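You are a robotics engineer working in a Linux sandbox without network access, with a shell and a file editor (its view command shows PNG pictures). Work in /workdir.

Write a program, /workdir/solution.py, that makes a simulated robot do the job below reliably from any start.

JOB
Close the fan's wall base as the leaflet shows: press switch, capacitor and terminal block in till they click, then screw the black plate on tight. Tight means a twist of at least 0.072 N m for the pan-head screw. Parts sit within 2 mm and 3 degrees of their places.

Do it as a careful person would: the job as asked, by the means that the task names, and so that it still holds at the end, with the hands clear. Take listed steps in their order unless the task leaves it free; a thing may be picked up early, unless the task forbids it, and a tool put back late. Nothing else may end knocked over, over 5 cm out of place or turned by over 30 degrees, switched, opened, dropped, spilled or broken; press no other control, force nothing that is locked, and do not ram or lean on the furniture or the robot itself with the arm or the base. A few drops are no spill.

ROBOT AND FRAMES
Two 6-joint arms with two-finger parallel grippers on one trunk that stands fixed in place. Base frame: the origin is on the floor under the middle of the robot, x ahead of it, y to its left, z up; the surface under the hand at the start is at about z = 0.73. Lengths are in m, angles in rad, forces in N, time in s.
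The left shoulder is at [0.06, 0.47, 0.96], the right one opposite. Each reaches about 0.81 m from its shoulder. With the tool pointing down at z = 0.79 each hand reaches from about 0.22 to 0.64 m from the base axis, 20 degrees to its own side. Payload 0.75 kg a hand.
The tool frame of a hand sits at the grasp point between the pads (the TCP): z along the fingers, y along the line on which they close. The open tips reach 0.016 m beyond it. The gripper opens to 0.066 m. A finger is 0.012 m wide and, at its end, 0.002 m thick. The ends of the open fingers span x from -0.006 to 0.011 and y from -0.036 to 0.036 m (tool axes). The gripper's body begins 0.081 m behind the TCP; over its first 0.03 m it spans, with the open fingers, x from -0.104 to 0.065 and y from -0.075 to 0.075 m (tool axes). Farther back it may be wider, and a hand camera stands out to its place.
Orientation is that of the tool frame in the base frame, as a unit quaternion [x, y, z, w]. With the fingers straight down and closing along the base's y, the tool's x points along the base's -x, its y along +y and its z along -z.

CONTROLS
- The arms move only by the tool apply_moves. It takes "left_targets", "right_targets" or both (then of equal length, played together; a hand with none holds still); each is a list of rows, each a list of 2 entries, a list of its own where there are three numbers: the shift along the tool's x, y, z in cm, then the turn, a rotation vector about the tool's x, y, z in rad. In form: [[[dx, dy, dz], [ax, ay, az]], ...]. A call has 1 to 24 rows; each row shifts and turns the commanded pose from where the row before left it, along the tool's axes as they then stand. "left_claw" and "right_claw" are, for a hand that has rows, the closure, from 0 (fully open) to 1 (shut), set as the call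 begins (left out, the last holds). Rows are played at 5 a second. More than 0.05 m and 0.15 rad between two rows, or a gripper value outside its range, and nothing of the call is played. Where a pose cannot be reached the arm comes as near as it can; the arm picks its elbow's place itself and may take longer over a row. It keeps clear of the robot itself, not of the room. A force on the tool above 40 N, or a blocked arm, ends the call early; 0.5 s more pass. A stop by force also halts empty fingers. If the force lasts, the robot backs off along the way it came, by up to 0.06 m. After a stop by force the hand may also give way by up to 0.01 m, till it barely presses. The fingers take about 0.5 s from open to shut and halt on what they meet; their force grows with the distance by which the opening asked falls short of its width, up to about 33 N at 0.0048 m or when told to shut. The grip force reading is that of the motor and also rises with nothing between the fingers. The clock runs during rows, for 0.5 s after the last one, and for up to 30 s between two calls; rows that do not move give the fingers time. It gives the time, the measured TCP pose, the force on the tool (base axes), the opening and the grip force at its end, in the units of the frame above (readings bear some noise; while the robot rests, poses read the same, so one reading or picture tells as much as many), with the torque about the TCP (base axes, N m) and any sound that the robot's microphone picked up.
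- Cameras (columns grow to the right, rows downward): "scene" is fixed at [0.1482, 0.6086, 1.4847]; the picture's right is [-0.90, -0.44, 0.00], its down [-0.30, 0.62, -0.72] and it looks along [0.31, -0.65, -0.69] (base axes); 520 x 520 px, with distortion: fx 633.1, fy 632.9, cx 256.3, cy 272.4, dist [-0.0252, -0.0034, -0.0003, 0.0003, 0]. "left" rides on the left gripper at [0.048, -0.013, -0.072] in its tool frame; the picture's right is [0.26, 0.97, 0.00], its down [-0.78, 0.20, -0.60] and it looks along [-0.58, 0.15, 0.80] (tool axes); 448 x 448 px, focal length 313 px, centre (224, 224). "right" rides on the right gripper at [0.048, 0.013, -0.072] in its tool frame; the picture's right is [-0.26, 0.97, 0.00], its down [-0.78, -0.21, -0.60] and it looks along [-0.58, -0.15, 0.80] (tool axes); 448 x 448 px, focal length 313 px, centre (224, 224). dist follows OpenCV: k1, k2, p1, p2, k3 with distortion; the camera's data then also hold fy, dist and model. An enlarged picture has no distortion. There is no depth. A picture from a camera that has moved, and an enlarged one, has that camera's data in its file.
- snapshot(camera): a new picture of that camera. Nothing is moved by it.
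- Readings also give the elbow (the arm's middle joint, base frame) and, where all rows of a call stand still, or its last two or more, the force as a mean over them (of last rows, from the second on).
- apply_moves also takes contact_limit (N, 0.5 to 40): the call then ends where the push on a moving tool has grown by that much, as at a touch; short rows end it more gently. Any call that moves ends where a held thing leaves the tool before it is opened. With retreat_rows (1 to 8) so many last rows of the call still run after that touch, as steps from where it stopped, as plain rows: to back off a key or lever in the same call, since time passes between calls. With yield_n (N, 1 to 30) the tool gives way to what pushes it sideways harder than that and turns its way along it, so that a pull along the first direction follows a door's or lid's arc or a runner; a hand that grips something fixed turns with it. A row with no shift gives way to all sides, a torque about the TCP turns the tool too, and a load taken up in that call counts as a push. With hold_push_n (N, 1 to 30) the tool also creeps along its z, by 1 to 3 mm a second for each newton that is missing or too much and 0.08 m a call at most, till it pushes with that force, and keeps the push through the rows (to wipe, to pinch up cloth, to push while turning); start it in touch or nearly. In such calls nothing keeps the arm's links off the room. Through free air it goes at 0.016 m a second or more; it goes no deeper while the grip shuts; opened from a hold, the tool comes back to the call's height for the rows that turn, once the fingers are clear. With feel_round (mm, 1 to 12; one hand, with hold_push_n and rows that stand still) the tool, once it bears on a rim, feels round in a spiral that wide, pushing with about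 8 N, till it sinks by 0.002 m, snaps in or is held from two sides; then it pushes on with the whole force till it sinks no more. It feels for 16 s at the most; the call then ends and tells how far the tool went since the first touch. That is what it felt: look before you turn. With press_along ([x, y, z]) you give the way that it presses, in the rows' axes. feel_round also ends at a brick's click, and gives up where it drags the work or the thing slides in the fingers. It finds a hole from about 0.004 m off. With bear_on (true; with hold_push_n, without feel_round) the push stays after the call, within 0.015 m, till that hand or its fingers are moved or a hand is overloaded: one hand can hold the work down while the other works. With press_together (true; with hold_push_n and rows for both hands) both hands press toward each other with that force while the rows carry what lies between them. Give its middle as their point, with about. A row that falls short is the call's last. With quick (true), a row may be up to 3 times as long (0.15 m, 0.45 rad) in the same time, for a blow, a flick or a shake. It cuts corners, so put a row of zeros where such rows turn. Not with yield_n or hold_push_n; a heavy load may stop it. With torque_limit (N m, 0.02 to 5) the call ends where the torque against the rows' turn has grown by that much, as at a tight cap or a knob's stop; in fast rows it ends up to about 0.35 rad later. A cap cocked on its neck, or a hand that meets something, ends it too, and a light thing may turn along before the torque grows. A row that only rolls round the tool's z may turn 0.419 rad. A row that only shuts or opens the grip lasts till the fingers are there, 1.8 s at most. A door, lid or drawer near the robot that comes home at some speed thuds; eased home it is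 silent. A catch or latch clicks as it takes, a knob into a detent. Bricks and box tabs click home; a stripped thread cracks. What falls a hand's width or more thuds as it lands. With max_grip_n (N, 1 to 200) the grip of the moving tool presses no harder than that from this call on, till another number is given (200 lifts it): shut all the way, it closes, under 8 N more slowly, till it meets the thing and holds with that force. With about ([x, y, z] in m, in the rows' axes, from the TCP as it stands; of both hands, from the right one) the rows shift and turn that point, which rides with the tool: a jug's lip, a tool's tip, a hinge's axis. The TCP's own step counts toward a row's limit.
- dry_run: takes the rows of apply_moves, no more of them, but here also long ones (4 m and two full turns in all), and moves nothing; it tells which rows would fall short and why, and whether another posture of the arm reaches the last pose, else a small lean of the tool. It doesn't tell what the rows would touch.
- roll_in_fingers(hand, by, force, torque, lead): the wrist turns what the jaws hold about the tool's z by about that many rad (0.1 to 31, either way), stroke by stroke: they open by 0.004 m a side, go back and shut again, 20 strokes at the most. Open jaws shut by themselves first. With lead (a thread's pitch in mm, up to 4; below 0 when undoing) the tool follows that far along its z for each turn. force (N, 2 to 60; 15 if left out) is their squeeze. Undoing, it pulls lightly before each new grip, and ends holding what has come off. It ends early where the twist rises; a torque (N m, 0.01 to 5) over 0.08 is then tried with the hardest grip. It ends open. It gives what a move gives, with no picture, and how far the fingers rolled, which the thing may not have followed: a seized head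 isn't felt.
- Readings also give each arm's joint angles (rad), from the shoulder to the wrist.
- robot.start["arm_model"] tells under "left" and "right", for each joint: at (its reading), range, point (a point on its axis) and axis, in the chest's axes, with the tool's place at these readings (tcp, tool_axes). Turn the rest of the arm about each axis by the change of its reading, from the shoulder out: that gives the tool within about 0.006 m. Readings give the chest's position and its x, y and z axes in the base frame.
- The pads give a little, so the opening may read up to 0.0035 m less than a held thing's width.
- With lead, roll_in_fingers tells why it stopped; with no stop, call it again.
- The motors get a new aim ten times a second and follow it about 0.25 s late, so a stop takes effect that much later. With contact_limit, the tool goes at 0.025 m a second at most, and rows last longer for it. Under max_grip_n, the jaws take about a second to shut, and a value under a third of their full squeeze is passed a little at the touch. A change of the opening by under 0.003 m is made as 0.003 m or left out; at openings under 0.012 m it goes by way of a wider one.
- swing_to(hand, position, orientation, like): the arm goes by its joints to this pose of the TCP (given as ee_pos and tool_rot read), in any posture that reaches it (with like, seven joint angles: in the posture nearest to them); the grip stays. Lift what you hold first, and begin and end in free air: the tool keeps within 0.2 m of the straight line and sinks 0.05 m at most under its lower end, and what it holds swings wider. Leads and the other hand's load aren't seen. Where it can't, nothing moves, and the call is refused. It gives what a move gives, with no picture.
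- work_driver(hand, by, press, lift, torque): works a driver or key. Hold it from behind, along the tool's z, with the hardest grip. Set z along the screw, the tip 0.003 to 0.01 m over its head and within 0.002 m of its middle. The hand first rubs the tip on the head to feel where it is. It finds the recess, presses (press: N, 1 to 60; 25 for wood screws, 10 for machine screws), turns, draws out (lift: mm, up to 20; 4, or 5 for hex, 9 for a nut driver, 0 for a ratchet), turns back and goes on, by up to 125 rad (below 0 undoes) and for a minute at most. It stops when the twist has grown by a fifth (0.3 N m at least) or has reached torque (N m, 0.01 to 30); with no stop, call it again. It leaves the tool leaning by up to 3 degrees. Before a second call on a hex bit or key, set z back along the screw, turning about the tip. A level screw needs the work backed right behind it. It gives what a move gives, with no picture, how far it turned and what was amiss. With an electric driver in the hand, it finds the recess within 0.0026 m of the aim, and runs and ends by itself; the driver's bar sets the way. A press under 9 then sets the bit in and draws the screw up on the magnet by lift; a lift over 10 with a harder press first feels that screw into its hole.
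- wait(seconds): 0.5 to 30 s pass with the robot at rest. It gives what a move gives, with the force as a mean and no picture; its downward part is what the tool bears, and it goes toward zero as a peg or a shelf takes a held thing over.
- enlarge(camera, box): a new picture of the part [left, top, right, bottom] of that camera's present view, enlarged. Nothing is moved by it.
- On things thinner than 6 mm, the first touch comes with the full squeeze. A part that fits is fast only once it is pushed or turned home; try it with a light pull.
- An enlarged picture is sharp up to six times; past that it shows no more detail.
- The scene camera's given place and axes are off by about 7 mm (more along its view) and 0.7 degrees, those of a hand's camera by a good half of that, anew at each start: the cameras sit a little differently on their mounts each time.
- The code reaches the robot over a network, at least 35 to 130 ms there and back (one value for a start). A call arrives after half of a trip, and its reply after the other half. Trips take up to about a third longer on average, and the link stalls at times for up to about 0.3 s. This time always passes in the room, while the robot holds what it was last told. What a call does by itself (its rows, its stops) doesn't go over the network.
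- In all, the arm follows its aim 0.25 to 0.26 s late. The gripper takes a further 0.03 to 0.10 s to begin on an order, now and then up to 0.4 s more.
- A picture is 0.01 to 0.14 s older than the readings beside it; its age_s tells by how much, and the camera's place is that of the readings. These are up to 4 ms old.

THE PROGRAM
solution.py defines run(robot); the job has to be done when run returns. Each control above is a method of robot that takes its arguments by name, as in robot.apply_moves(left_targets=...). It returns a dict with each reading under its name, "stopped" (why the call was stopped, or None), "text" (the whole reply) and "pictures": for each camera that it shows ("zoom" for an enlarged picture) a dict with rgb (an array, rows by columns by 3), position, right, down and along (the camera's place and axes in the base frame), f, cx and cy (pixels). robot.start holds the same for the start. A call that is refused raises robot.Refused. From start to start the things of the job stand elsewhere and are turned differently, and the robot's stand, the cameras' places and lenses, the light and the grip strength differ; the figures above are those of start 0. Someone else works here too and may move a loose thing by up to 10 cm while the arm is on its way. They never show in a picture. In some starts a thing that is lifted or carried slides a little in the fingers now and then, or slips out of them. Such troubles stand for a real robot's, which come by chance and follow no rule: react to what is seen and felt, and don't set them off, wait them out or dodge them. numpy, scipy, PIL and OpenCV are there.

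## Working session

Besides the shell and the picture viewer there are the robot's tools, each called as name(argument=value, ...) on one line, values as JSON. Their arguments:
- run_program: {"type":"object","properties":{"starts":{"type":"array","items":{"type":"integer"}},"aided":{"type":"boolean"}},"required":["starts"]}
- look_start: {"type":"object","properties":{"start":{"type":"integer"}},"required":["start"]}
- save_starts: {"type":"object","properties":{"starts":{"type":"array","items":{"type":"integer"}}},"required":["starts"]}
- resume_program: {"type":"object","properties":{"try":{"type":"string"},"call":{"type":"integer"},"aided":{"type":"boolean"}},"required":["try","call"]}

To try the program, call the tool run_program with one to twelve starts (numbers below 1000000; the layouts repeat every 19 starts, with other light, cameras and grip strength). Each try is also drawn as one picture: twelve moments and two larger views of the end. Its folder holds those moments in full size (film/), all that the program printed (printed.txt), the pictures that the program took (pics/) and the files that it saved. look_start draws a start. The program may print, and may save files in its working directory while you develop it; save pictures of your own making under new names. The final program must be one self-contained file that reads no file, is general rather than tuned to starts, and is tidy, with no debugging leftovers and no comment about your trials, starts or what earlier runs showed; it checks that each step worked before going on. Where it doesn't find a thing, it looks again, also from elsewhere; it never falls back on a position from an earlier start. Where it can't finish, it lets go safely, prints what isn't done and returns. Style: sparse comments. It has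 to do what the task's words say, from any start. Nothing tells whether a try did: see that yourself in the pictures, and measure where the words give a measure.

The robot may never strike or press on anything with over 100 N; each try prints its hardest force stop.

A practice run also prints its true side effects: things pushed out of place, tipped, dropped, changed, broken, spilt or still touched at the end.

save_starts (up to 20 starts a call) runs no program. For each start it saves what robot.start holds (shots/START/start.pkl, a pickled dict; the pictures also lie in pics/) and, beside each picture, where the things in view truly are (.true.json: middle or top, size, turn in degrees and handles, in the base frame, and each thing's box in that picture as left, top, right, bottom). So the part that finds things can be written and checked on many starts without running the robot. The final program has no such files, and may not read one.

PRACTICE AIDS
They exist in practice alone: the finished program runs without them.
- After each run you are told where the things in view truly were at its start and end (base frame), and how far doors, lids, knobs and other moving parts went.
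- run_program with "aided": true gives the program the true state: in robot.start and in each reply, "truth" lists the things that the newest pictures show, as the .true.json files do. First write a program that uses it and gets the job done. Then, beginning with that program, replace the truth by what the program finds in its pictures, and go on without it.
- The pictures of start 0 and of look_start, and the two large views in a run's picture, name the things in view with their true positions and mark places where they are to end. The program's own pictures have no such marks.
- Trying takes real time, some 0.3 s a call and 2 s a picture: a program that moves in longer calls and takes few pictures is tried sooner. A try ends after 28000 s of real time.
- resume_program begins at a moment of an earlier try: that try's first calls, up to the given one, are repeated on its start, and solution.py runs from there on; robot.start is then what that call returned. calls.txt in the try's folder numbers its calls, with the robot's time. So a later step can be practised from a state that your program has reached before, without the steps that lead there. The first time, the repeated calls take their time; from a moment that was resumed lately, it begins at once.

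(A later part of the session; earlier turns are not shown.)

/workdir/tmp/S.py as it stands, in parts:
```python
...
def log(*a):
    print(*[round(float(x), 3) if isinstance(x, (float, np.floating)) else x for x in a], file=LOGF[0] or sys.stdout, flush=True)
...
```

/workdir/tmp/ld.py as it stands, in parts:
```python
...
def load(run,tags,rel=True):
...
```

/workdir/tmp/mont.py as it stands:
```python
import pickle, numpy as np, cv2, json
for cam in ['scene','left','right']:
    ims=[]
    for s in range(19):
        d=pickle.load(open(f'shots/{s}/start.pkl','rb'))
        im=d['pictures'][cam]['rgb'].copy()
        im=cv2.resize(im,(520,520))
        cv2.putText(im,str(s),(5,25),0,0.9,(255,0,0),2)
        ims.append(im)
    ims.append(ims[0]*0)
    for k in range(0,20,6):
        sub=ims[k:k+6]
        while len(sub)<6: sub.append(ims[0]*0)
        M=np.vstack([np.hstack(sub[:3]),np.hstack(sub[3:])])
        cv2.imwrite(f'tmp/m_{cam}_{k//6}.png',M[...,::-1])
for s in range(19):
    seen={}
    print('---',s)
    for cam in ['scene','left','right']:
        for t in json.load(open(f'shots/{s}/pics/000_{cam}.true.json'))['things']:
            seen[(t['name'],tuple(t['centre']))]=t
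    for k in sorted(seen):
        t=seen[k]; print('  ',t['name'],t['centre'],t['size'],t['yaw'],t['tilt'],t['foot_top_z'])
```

View /workdir/tmp/out.png

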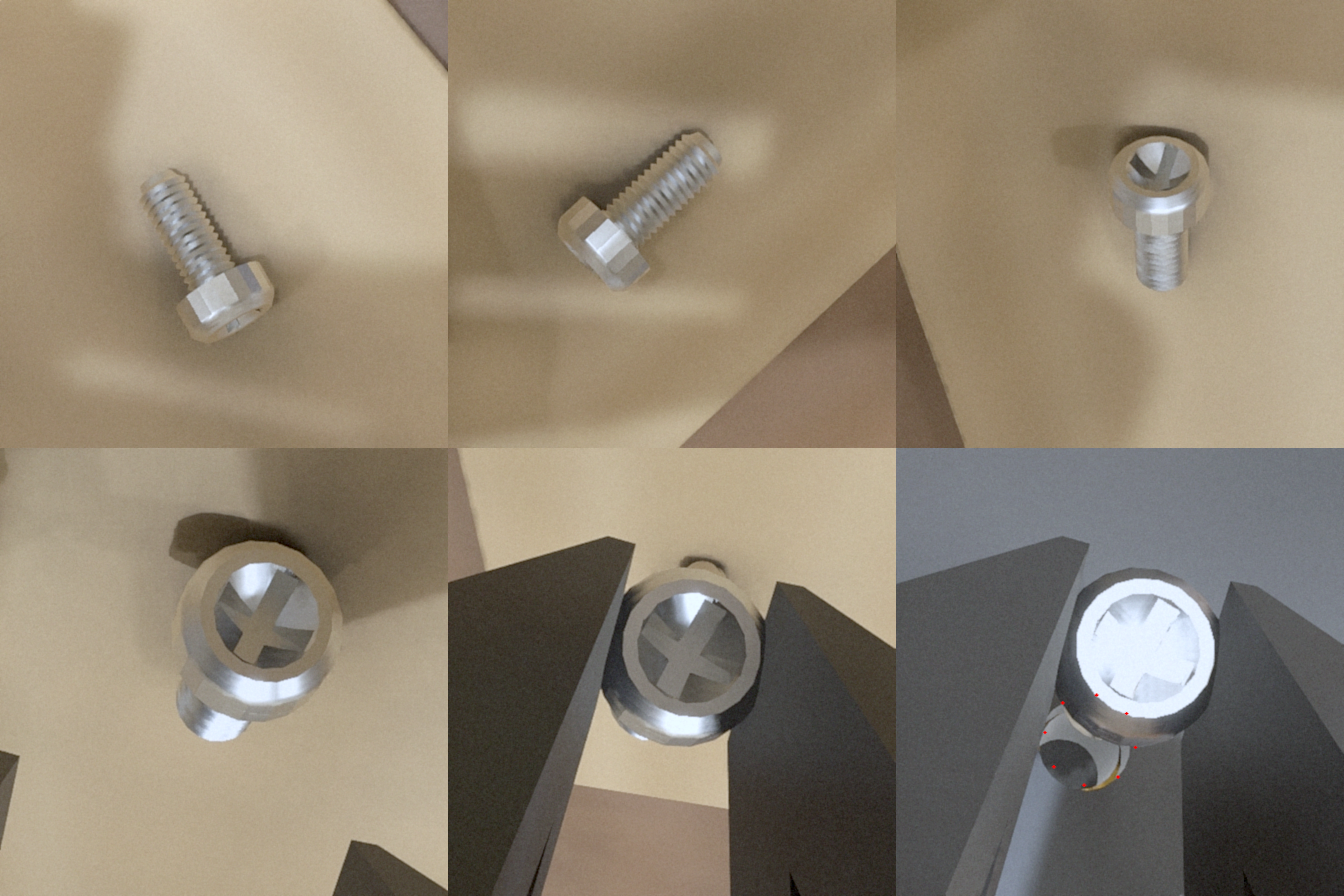

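```bash
cd /workdir && cat > tmp/t29.py <<'E'
import json,glob,numpy as np
for s in range(19):
    T={}
    for f in glob.glob(f'/workdir/shots/{s}/pics/*.true.json'):
        d=json.load(open(f)); d=d if isinstance(d,list) else d.get('things',d)
        for t in d: T[(t['name'],tuple(t['centre']))]=t
    b=[t for t in T.values() if 'board' in t['name']][0]['centre']
    o=[]
    for (n,c),t in sorted(T.items()):
        if any(k in n for k in('plate','switch','capac','terminal','head screw')):
            o.append('%s(%d,%d,%d y%d t%d)'%({'b':'PL','r':'sw','t':'te'}.get(n[0],'ca' if 'capac' in n else 's'),(c[0]-b[0])*1000,(c[1]-b[1])*1000-15,(c[2]-.73)*1000,t['yaw'],t['tilt']))
    print(s,b[:2],' '.join(o))
E
python tmp/t29.py
```

```text
0 [0.513, -0.058] PL(-32,-261,18 y176 t0) s(-101,297,3 y-167 t78) s(10,368,13 y-135 t77) s(29,280,13 y-41 t77) s(86,243,13 y2 t77) ca(-49,159,16 y-152 t90) sw(79,171,26 y-18 t90) te(77,356,17 y-136 t90)
1 [0.463, -0.058] PL(-63,-302,18 y130 t0) s(21,188,12 y144 t78) s(30,301,12 y90 t78) s(98,228,3 y155 t78) s(100,256,8 y8 t119) ca(13,360,16 y98 t90) sw(68,157,26 y178 t90) te(-105,130,14 y-63 t107)
2 [0.513, -0.208] PL(-89,-252,18 y-4 t4) s(-103,295,7 y179 t43) s(-11,355,12 y-54 t78) s(24,244,12 y66 t78) s(49,229,12 y-102 t78) ca(57,270,21 y-90 t0) sw(96,207,26 y20 t90) te(31,351,17 y-69 t90)
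3 [0.463, -0.108] PL(-56,-330,18 y-153 t0) s(-111,131,3 y-18 t78) s(-89,154,12 y-156 t78) s(22,310,12 y-67 t78) s(99,239,3 y26 t78) ca(11,377,16 y158 t90) sw(99,178,26 y0 t107) te(68,288,17 y-61 t90)
4 [0.463, -0.158] PL(-10,-336,18 y-105 t0) s(-107,133,3 y-27 t78) s(-56,162,12 y-69 t78) s(57,387,12 y-113 t78) s(89,383,12 y70 t78) ca(86,321,16 y-123 t90) sw(72,195,31 y-117 t4) te(5,361,17 y-166 t90)
5 [0.513, -0.108] PL(-56,-314,18 y-162 t0) s(-100,209,4 y39 t77) s(112,371,3 y-21 t78) ca(41,294,16 y31 t90) sw(39,216,26 y70 t90) te(94,327,17 y77 t90)
6 [0.463, -0.058] PL(0,-310,18 y-90 t0) s(-106,158,3 y162 t78) s(71,149,12 y3 t78) s(100,155,3 y73 t78) s(113,292,3 y-160 t78) ca(-56,155,16 y-23 t90) sw(5,222,29 y-127 t21) te(10,378,17 y47 t90)
7 [0.463, -0.058] PL(-41,-315,18 y-124 t0) s(-113,234,3 y-4 t78) s(5,385,12 y-59 t78) s(89,324,12 y84 t78) s(109,272,3 y79 t78) ca(59,236,16 y-27 t90) sw(96,173,26 y12 t90) te(57,350,20 y-90 t0)
8 [0.463, -0.108] PL(14,-336,18 y-83 t0) s(-101,121,3 y-142 t78) s(102,375,3 y35 t78) s(111,231,4 y53 t77) s(118,307,3 y-96 t78) ca(5,376,16 y-130 t90) sw(118,174,17 y5 t90) te(57,350,20 y-90 t0)
9 [0.463, -0.108] PL(0,-310,18 y-90 t0) s(-104,325,8 y137 t180) s(-63,171,12 y150 t78) s(-16,355,12 y157 t78) s(24,267,12 y133 t78) ca(99,260,15 y52 t107) sw(54,207,31 y-113 t4) te(56,334,17 y-111 t90)
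10 [0.463, -0.058] PL(-45,-241,18 y-176 t0) s(-106,258,3 y144 t78) s(29,291,12 y-43 t78) s(82,338,12 y-147 t78) s(83,388,12 y-136 t78) ca(-55,155,16 y179 t90) sw(25,212,26 y92 t90) te(0,162,17 y94 t90)
11 [0.513, -0.058] PL(0,-310,18 y-90 t0) s(20,335,13 y-178 t77) s(23,385,13 y-19 t77) s(36,237,13 y150 t77) s(111,171,3 y-113 t78) ca(61,296,16 y91 t90) sw(54,190,31 y-90 t0) te(69,388,17 y-134 t90)
12 [0.563, -0.058] PL(0,-310,18 y-90 t0) s(-84,149,12 y-168 t78) s(-32,166,12 y-171 t78) s(67,350,12 y-28 t78) s(98,133,8 y21 t30) ca(88,280,16 y73 t90) sw(36,197,31 y50 t9) te(-9,384,17 y9 t90)
13 [0.463, -0.108] PL(0,-310,18 y-90 t0) s(-111,222,3 y166 t78) s(-7,162,12 y-86 t78) s(46,236,12 y51 t78) s(59,151,12 y-127 t78) ca(9,363,16 y1 t90) sw(107,199,22 y0 t81) te(81,342,17 y100 t90)
14 [0.463, -0.108] PL(0,-310,18 y-90 t0) s(69,152,12 y18 t78) s(91,137,12 y47 t78) s(103,189,3 y-85 t78) s(105,234,3 y22 t78) ca(108,298,11 y-81 t65) sw(59,259,26 y141 t90) te(12,355,17 y175 t90)
15 [0.463, -0.158] PL(0,-310,18 y-90 t0) s(-67,157,13 y83 t77) s(-4,167,13 y-52 t77) s(45,389,13 y-5 t77) s(116,338,3 y110 t78) ca(91,274,16 y28 t90) sw(68,231,26 y-122 t90) te(19,328,17 y-83 t90)
16 [0.513, -0.058] PL(-41,-307,18 y-69 t0) s(30,292,12 y117 t78) s(40,386,12 y-15 t78) s(62,155,12 y1 t78) s(111,273,3 y44 t78) ca(100,204,14 y-43 t76) sw(-5,171,26 y-135 t90) te(62,333,17 y-104 t90)
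17 [0.513, -0.058] PL(-29,-293,18 y-179 t0) s(-111,209,3 y87 t78) s(30,346,13 y12 t77) s(65,310,13 y-173 t77) s(101,232,3 y-25 t78) ca(83,279,16 y-161 t90) sw(54,190,31 y-90 t0) te(57,350,20 y-90 t0)
18 [0.463, -0.158] PL(-42,-285,18 y154 t0) s(20,364,12 y0 t78) s(22,226,12 y2 t78) s(88,131,12 y107 t78) s(101,179,8 y-17 t180) ca(31,293,16 y-139 t90) sw(26,164,26 y122 t90) te(108,273,12 y86 t116)
```

```bash
cd /workdir && ls runs/002_start0/pics | head -40; ls runs/003_start0/pics | wc -l; cat mont.py; grep -n "set\|plate\|done\|press\|lean\|down" runs/022_start12/out.txt | cut -c1-150 | tail -70
```

```text
000_left.json
000_left.png
000_right.json
000_right.png
000_scene.json
000_scene.png
001_zoom.json
001_zoom.png
004_right.json
004_right.png
005_zoom.json
005_zoom.png
006_zoom.json
006_zoom.png
007_zoom.json
007_zoom.png
46
import sys,cv2,numpy as np,glob
# mont.py run out cols scale ids...
run,out,cols,sc=sys.argv[1],sys.argv[2],int(sys.argv[3]),float(sys.argv[4])
d=glob.glob(f'/workdir/runs/{run}*')[0]
ims=[]
for i in sys.argv[5:]:
    for f in sorted(glob.glob(f'{d}/pics/{int(i):03d}_*.png')):
        im=cv2.resize(cv2.imread(f),(int(448*sc),int(448*sc)),interpolation=cv2.INTER_CUBIC if sc>=1 else cv2.INTER_AREA)
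        cv2.putText(im,i,(3,16),0,0.55,(0,0,255),1); ims.append(im)
while len(ims)%cols: ims.append(ims[0]*0)
cv2.imwrite(f'/workdir/tmp/{out}.png',np.vstack([np.hstack(ims[i:i+cols]) for i in range(0,len(ims),cols)]))
64:plan switch direct 0.92 chosen 0.92 here 1.00 last 1.00 lean 15 None
69:down [-0.03 60.87 58.82]
70:down [-0.06 60.75 54.53]
71:down [ 0.5  60.53 50.56]
72:down [ 0.23 60.65 44.6 ]
73:down [ 0.6  59.47 39.07]
74:lean 3 [ 0.43 60.37 35.8 ]
75:lean 6 [-0.48 61.45 30.97]
76:lean 9 [ 0.15 61.02 30.36]
77:press 3 [ 0.36 -0.99  1.87] [-0.8, 3.3, 8.4]
78:press 6 [ 0.57 -1.23  1.76] [0.8, 0.2, 12.8]
79:press 9 [ 0.58 -1.24  1.61] [-2.8, 1.4, 13.5]
80:press 12 [ 0.57 -1.24  1.52] [-1.7, 1.8, 15.8]
81:press 15 [ 0.58 -1.53  1.32] [-3.7, 2.4, 16.9]
83:press 18 [ 0.55 -0.62  0.52] [1.6, -1.2, 20.2]
84:done switch 160 277.4
87:plan capacitor direct -0.90 chosen 0.47 here 1.00 last 1.00 lean 46 [ 0.5   0.28  0.76  1.29 -1.08 -1.08]
96:plan capacitor direct 0.95 chosen 0.95 here 1.00 last 1.00 lean 50 None
101:down [-3.56  6.69 40.81]
102:down [ 0.72  5.91 37.34]
103:lean 3 [ 0.22  6.21 35.36]
104:lean 6 [ 0.15  5.96 33.29]
105:lean 9 [ 0.42  6.03 31.77]
106:press 3 [ 2.47 -0.32  4.53] [0.4, 0.9, 8.4]
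107:press 6 [ 2.5  -0.01  4.09] [-6.3, 8.8, 11.1]
108:press 9 [3.92 1.09 1.8 ] [-4.8, 6.3, 10.4]
110:press 12 [3.72 0.57 1.27] [5.9, -6.6, 12.3]
111:done capacitor 247 435.6
114:plan terminal block direct -0.90 chosen 0.44 here 1.00 last 1.00 lean 45 [ 0.5   0.28  0.76  1.29 -1.08 -1.08]
121:plan terminal block direct 0.88 chosen 0.88 here 1.00 last 1.00 lean 45 None
126:down [  1.08 -49.41  42.95]
127:down [  0.47 -49.01  37.02]
128:lean 3 [ -1.18 -47.59  32.88]
129:lean 6 [ -2.06 -47.32  30.86]
130:lean 9 [ -1.97 -47.33  29.87]
131:press 3 [-0.32  0.36  1.05] [-4.2, 4.3, 5.5]
132:press 6 [-0.35  0.48  0.96] [-2.5, 3.4, 6.4]
133:press 9 [-0.36  0.48  0.88] [-6.2, 7.1, 9.2]
134:press 12 [-0.22  0.43  0.82] [-1.7, 0.9, 10.8]
135:press 15 [-0.32  0.44  0.74] [-4.5, 5.0, 13.9]
136:press 18 [-0.34  0.36  0.65] [-2.5, 1.6, 15.0]
137:press 21 [-0.33  0.25  0.51] [-2.5, 2.4, 16.8]
139:press 24 [ 0.07 -0.15 -0.42] [1.6, -2.4, 19.0]
140:done terminal block 337 600.4
143:plate spot [ 0.4  -0.29  0.68  0.    0.01 -0.06] score 0.71 share 1.00
144:plate [ 396.92 -289.13  682.54    2.59    4.12  -58.37] share 1.00
145:plate pregrasp [-0.11  0.45 -0.35 -0.73  2.85 -0.71] 1.0
146:plate hold [-0.87 -0.21  0.48 -3.93  1.73  4.69] share 1.00 gap 27.4
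147:plate hold [-0.01  0.02  0.01  0.33  0.04  0.22] share 1.00 gap 27.4
148:plate hover [-0.65  1.48 11.39  2.72  1.75  2.21]
149:plate low [-1.17  0.64  4.37  8.86  5.53  5.97]
150:plate lean 2 [-0.59 -0.61  0.93 -0.78  2.    1.09]
151:plate lean 5 [-0.54 -0.46  0.85 -1.23  2.49  3.33]
152:plate lean 8 [-0.65 -0.71  0.91 -4.54  4.69  4.16]
153:plate lean 1 [ 0.17  0.08  2.43 -3.86  2.38  5.29]
156:checkpoint plate call 389 time 685.9
```

```bash
cd /workdir && python - <<'E'
import cv2,numpy as np,glob,pickle
ims=[cv2.imread(f'runs/002_start0/pics/{i}') for i in ('005_zoom.png','006_zoom.png','007_zoom.png')]
ims=[cv2.resize(i,(448,448)) for i in ims]
d=[d for d in pickle.load(open('runs/022_start12/log.pkl','rb')) if d['tag']=='set'][0]
ims.append(d['views'][0]['rgb'][...,::-1])
cv2.imwrite('tmp/out.png',cv2.resize(np.vstack([np.hstack(ims[:2]),np.hstack(ims[2:])]),None,fx=1.3,fy=1.3,interpolation=cv2.INTER_CUBIC))
E
```

```text
(no output)
```

View /workdir/tmp/out.png

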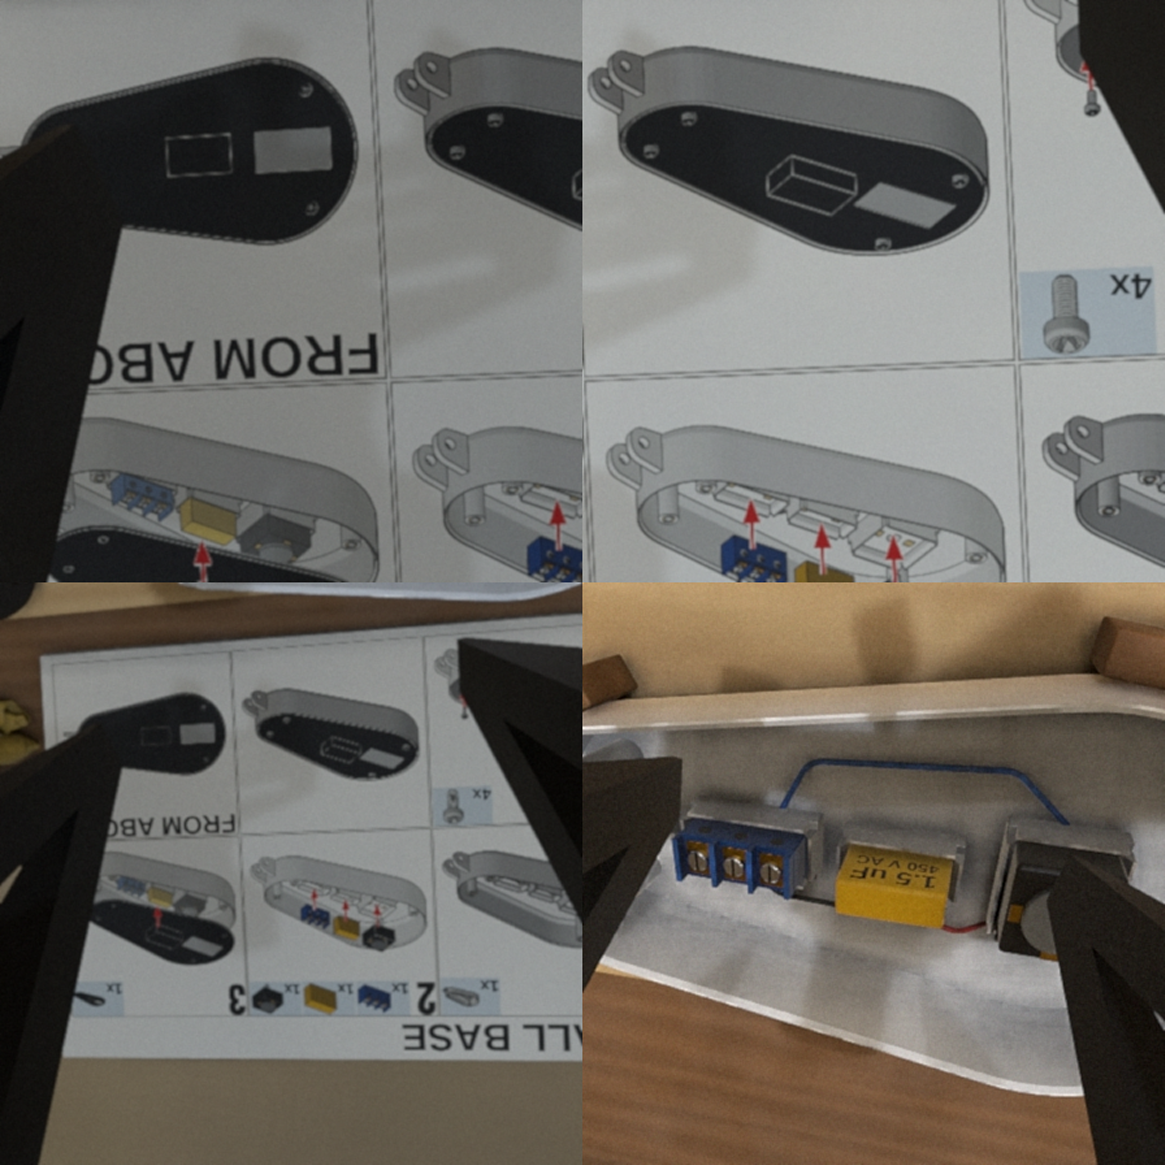

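```bash
cd /workdir && python - <<'E'
import cv2,numpy as np,glob,pickle
L=pickle.load(open('runs/022_start12/log.pkl','rb'))
ims=[d['views'][0]['rgb'][...,::-1] for d in L if d.get('kind')=='switch' and d['tag']=='close'][:2]
a=cv2.imread('runs/002_start0/pics/005_zoom.png'); print(a.shape)
ims.append(cv2.resize(a[340:448,150:258],(448,448),interpolation=cv2.INTER_CUBIC))
im=np.hstack(ims); cv2.imwrite('tmp/out.png',(255*(im/255.)**.7).astype(np.uint8))
E
grep -h -i "switch" runs/022_start12/film/*.json 2>/dev/null | head -3; ls runs/022_start12/film | head -20
```

```text
(448, 448, 3)
00_0s.png
01_30s.png
02_65s.png
03_91s.png
04_116s.png
05_152s.png
06_230s.png
07_286s.png
08_358s.png
09_445s.png
10_616s.png
11_686s.png
```

View /workdir/tmp/out.png

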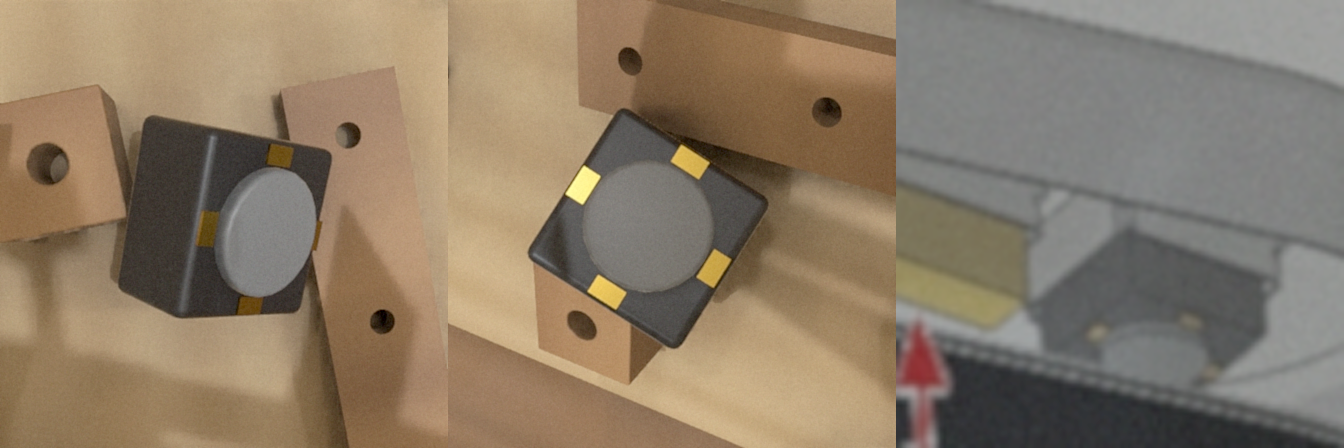

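```bash
cd /workdir && python - <<'E'
import cv2,numpy as np,glob,pickle
ims=[]
for r in ('018_start2','018_start12'):
  L=[d for d in pickle.load(open(f'runs/{r}/log.pkl','rb')) if d['tag']=='close' and 'screw' not in d['thing']['name']]
  ims+=[cv2.resize(d['views'][-1]['rgb'][...,::-1],(260,260),interpolation=cv2.INTER_AREA) for d in L]
while len(ims)%6: ims.append(ims[0]*0)
im=np.vstack([np.hstack(ims[i:i+6]) for i in range(0,len(ims),6)]); cv2.imwrite('tmp/out.png',(255*(im/255.)**.7).astype(np.uint8))
E
```

```text
(no output)
```

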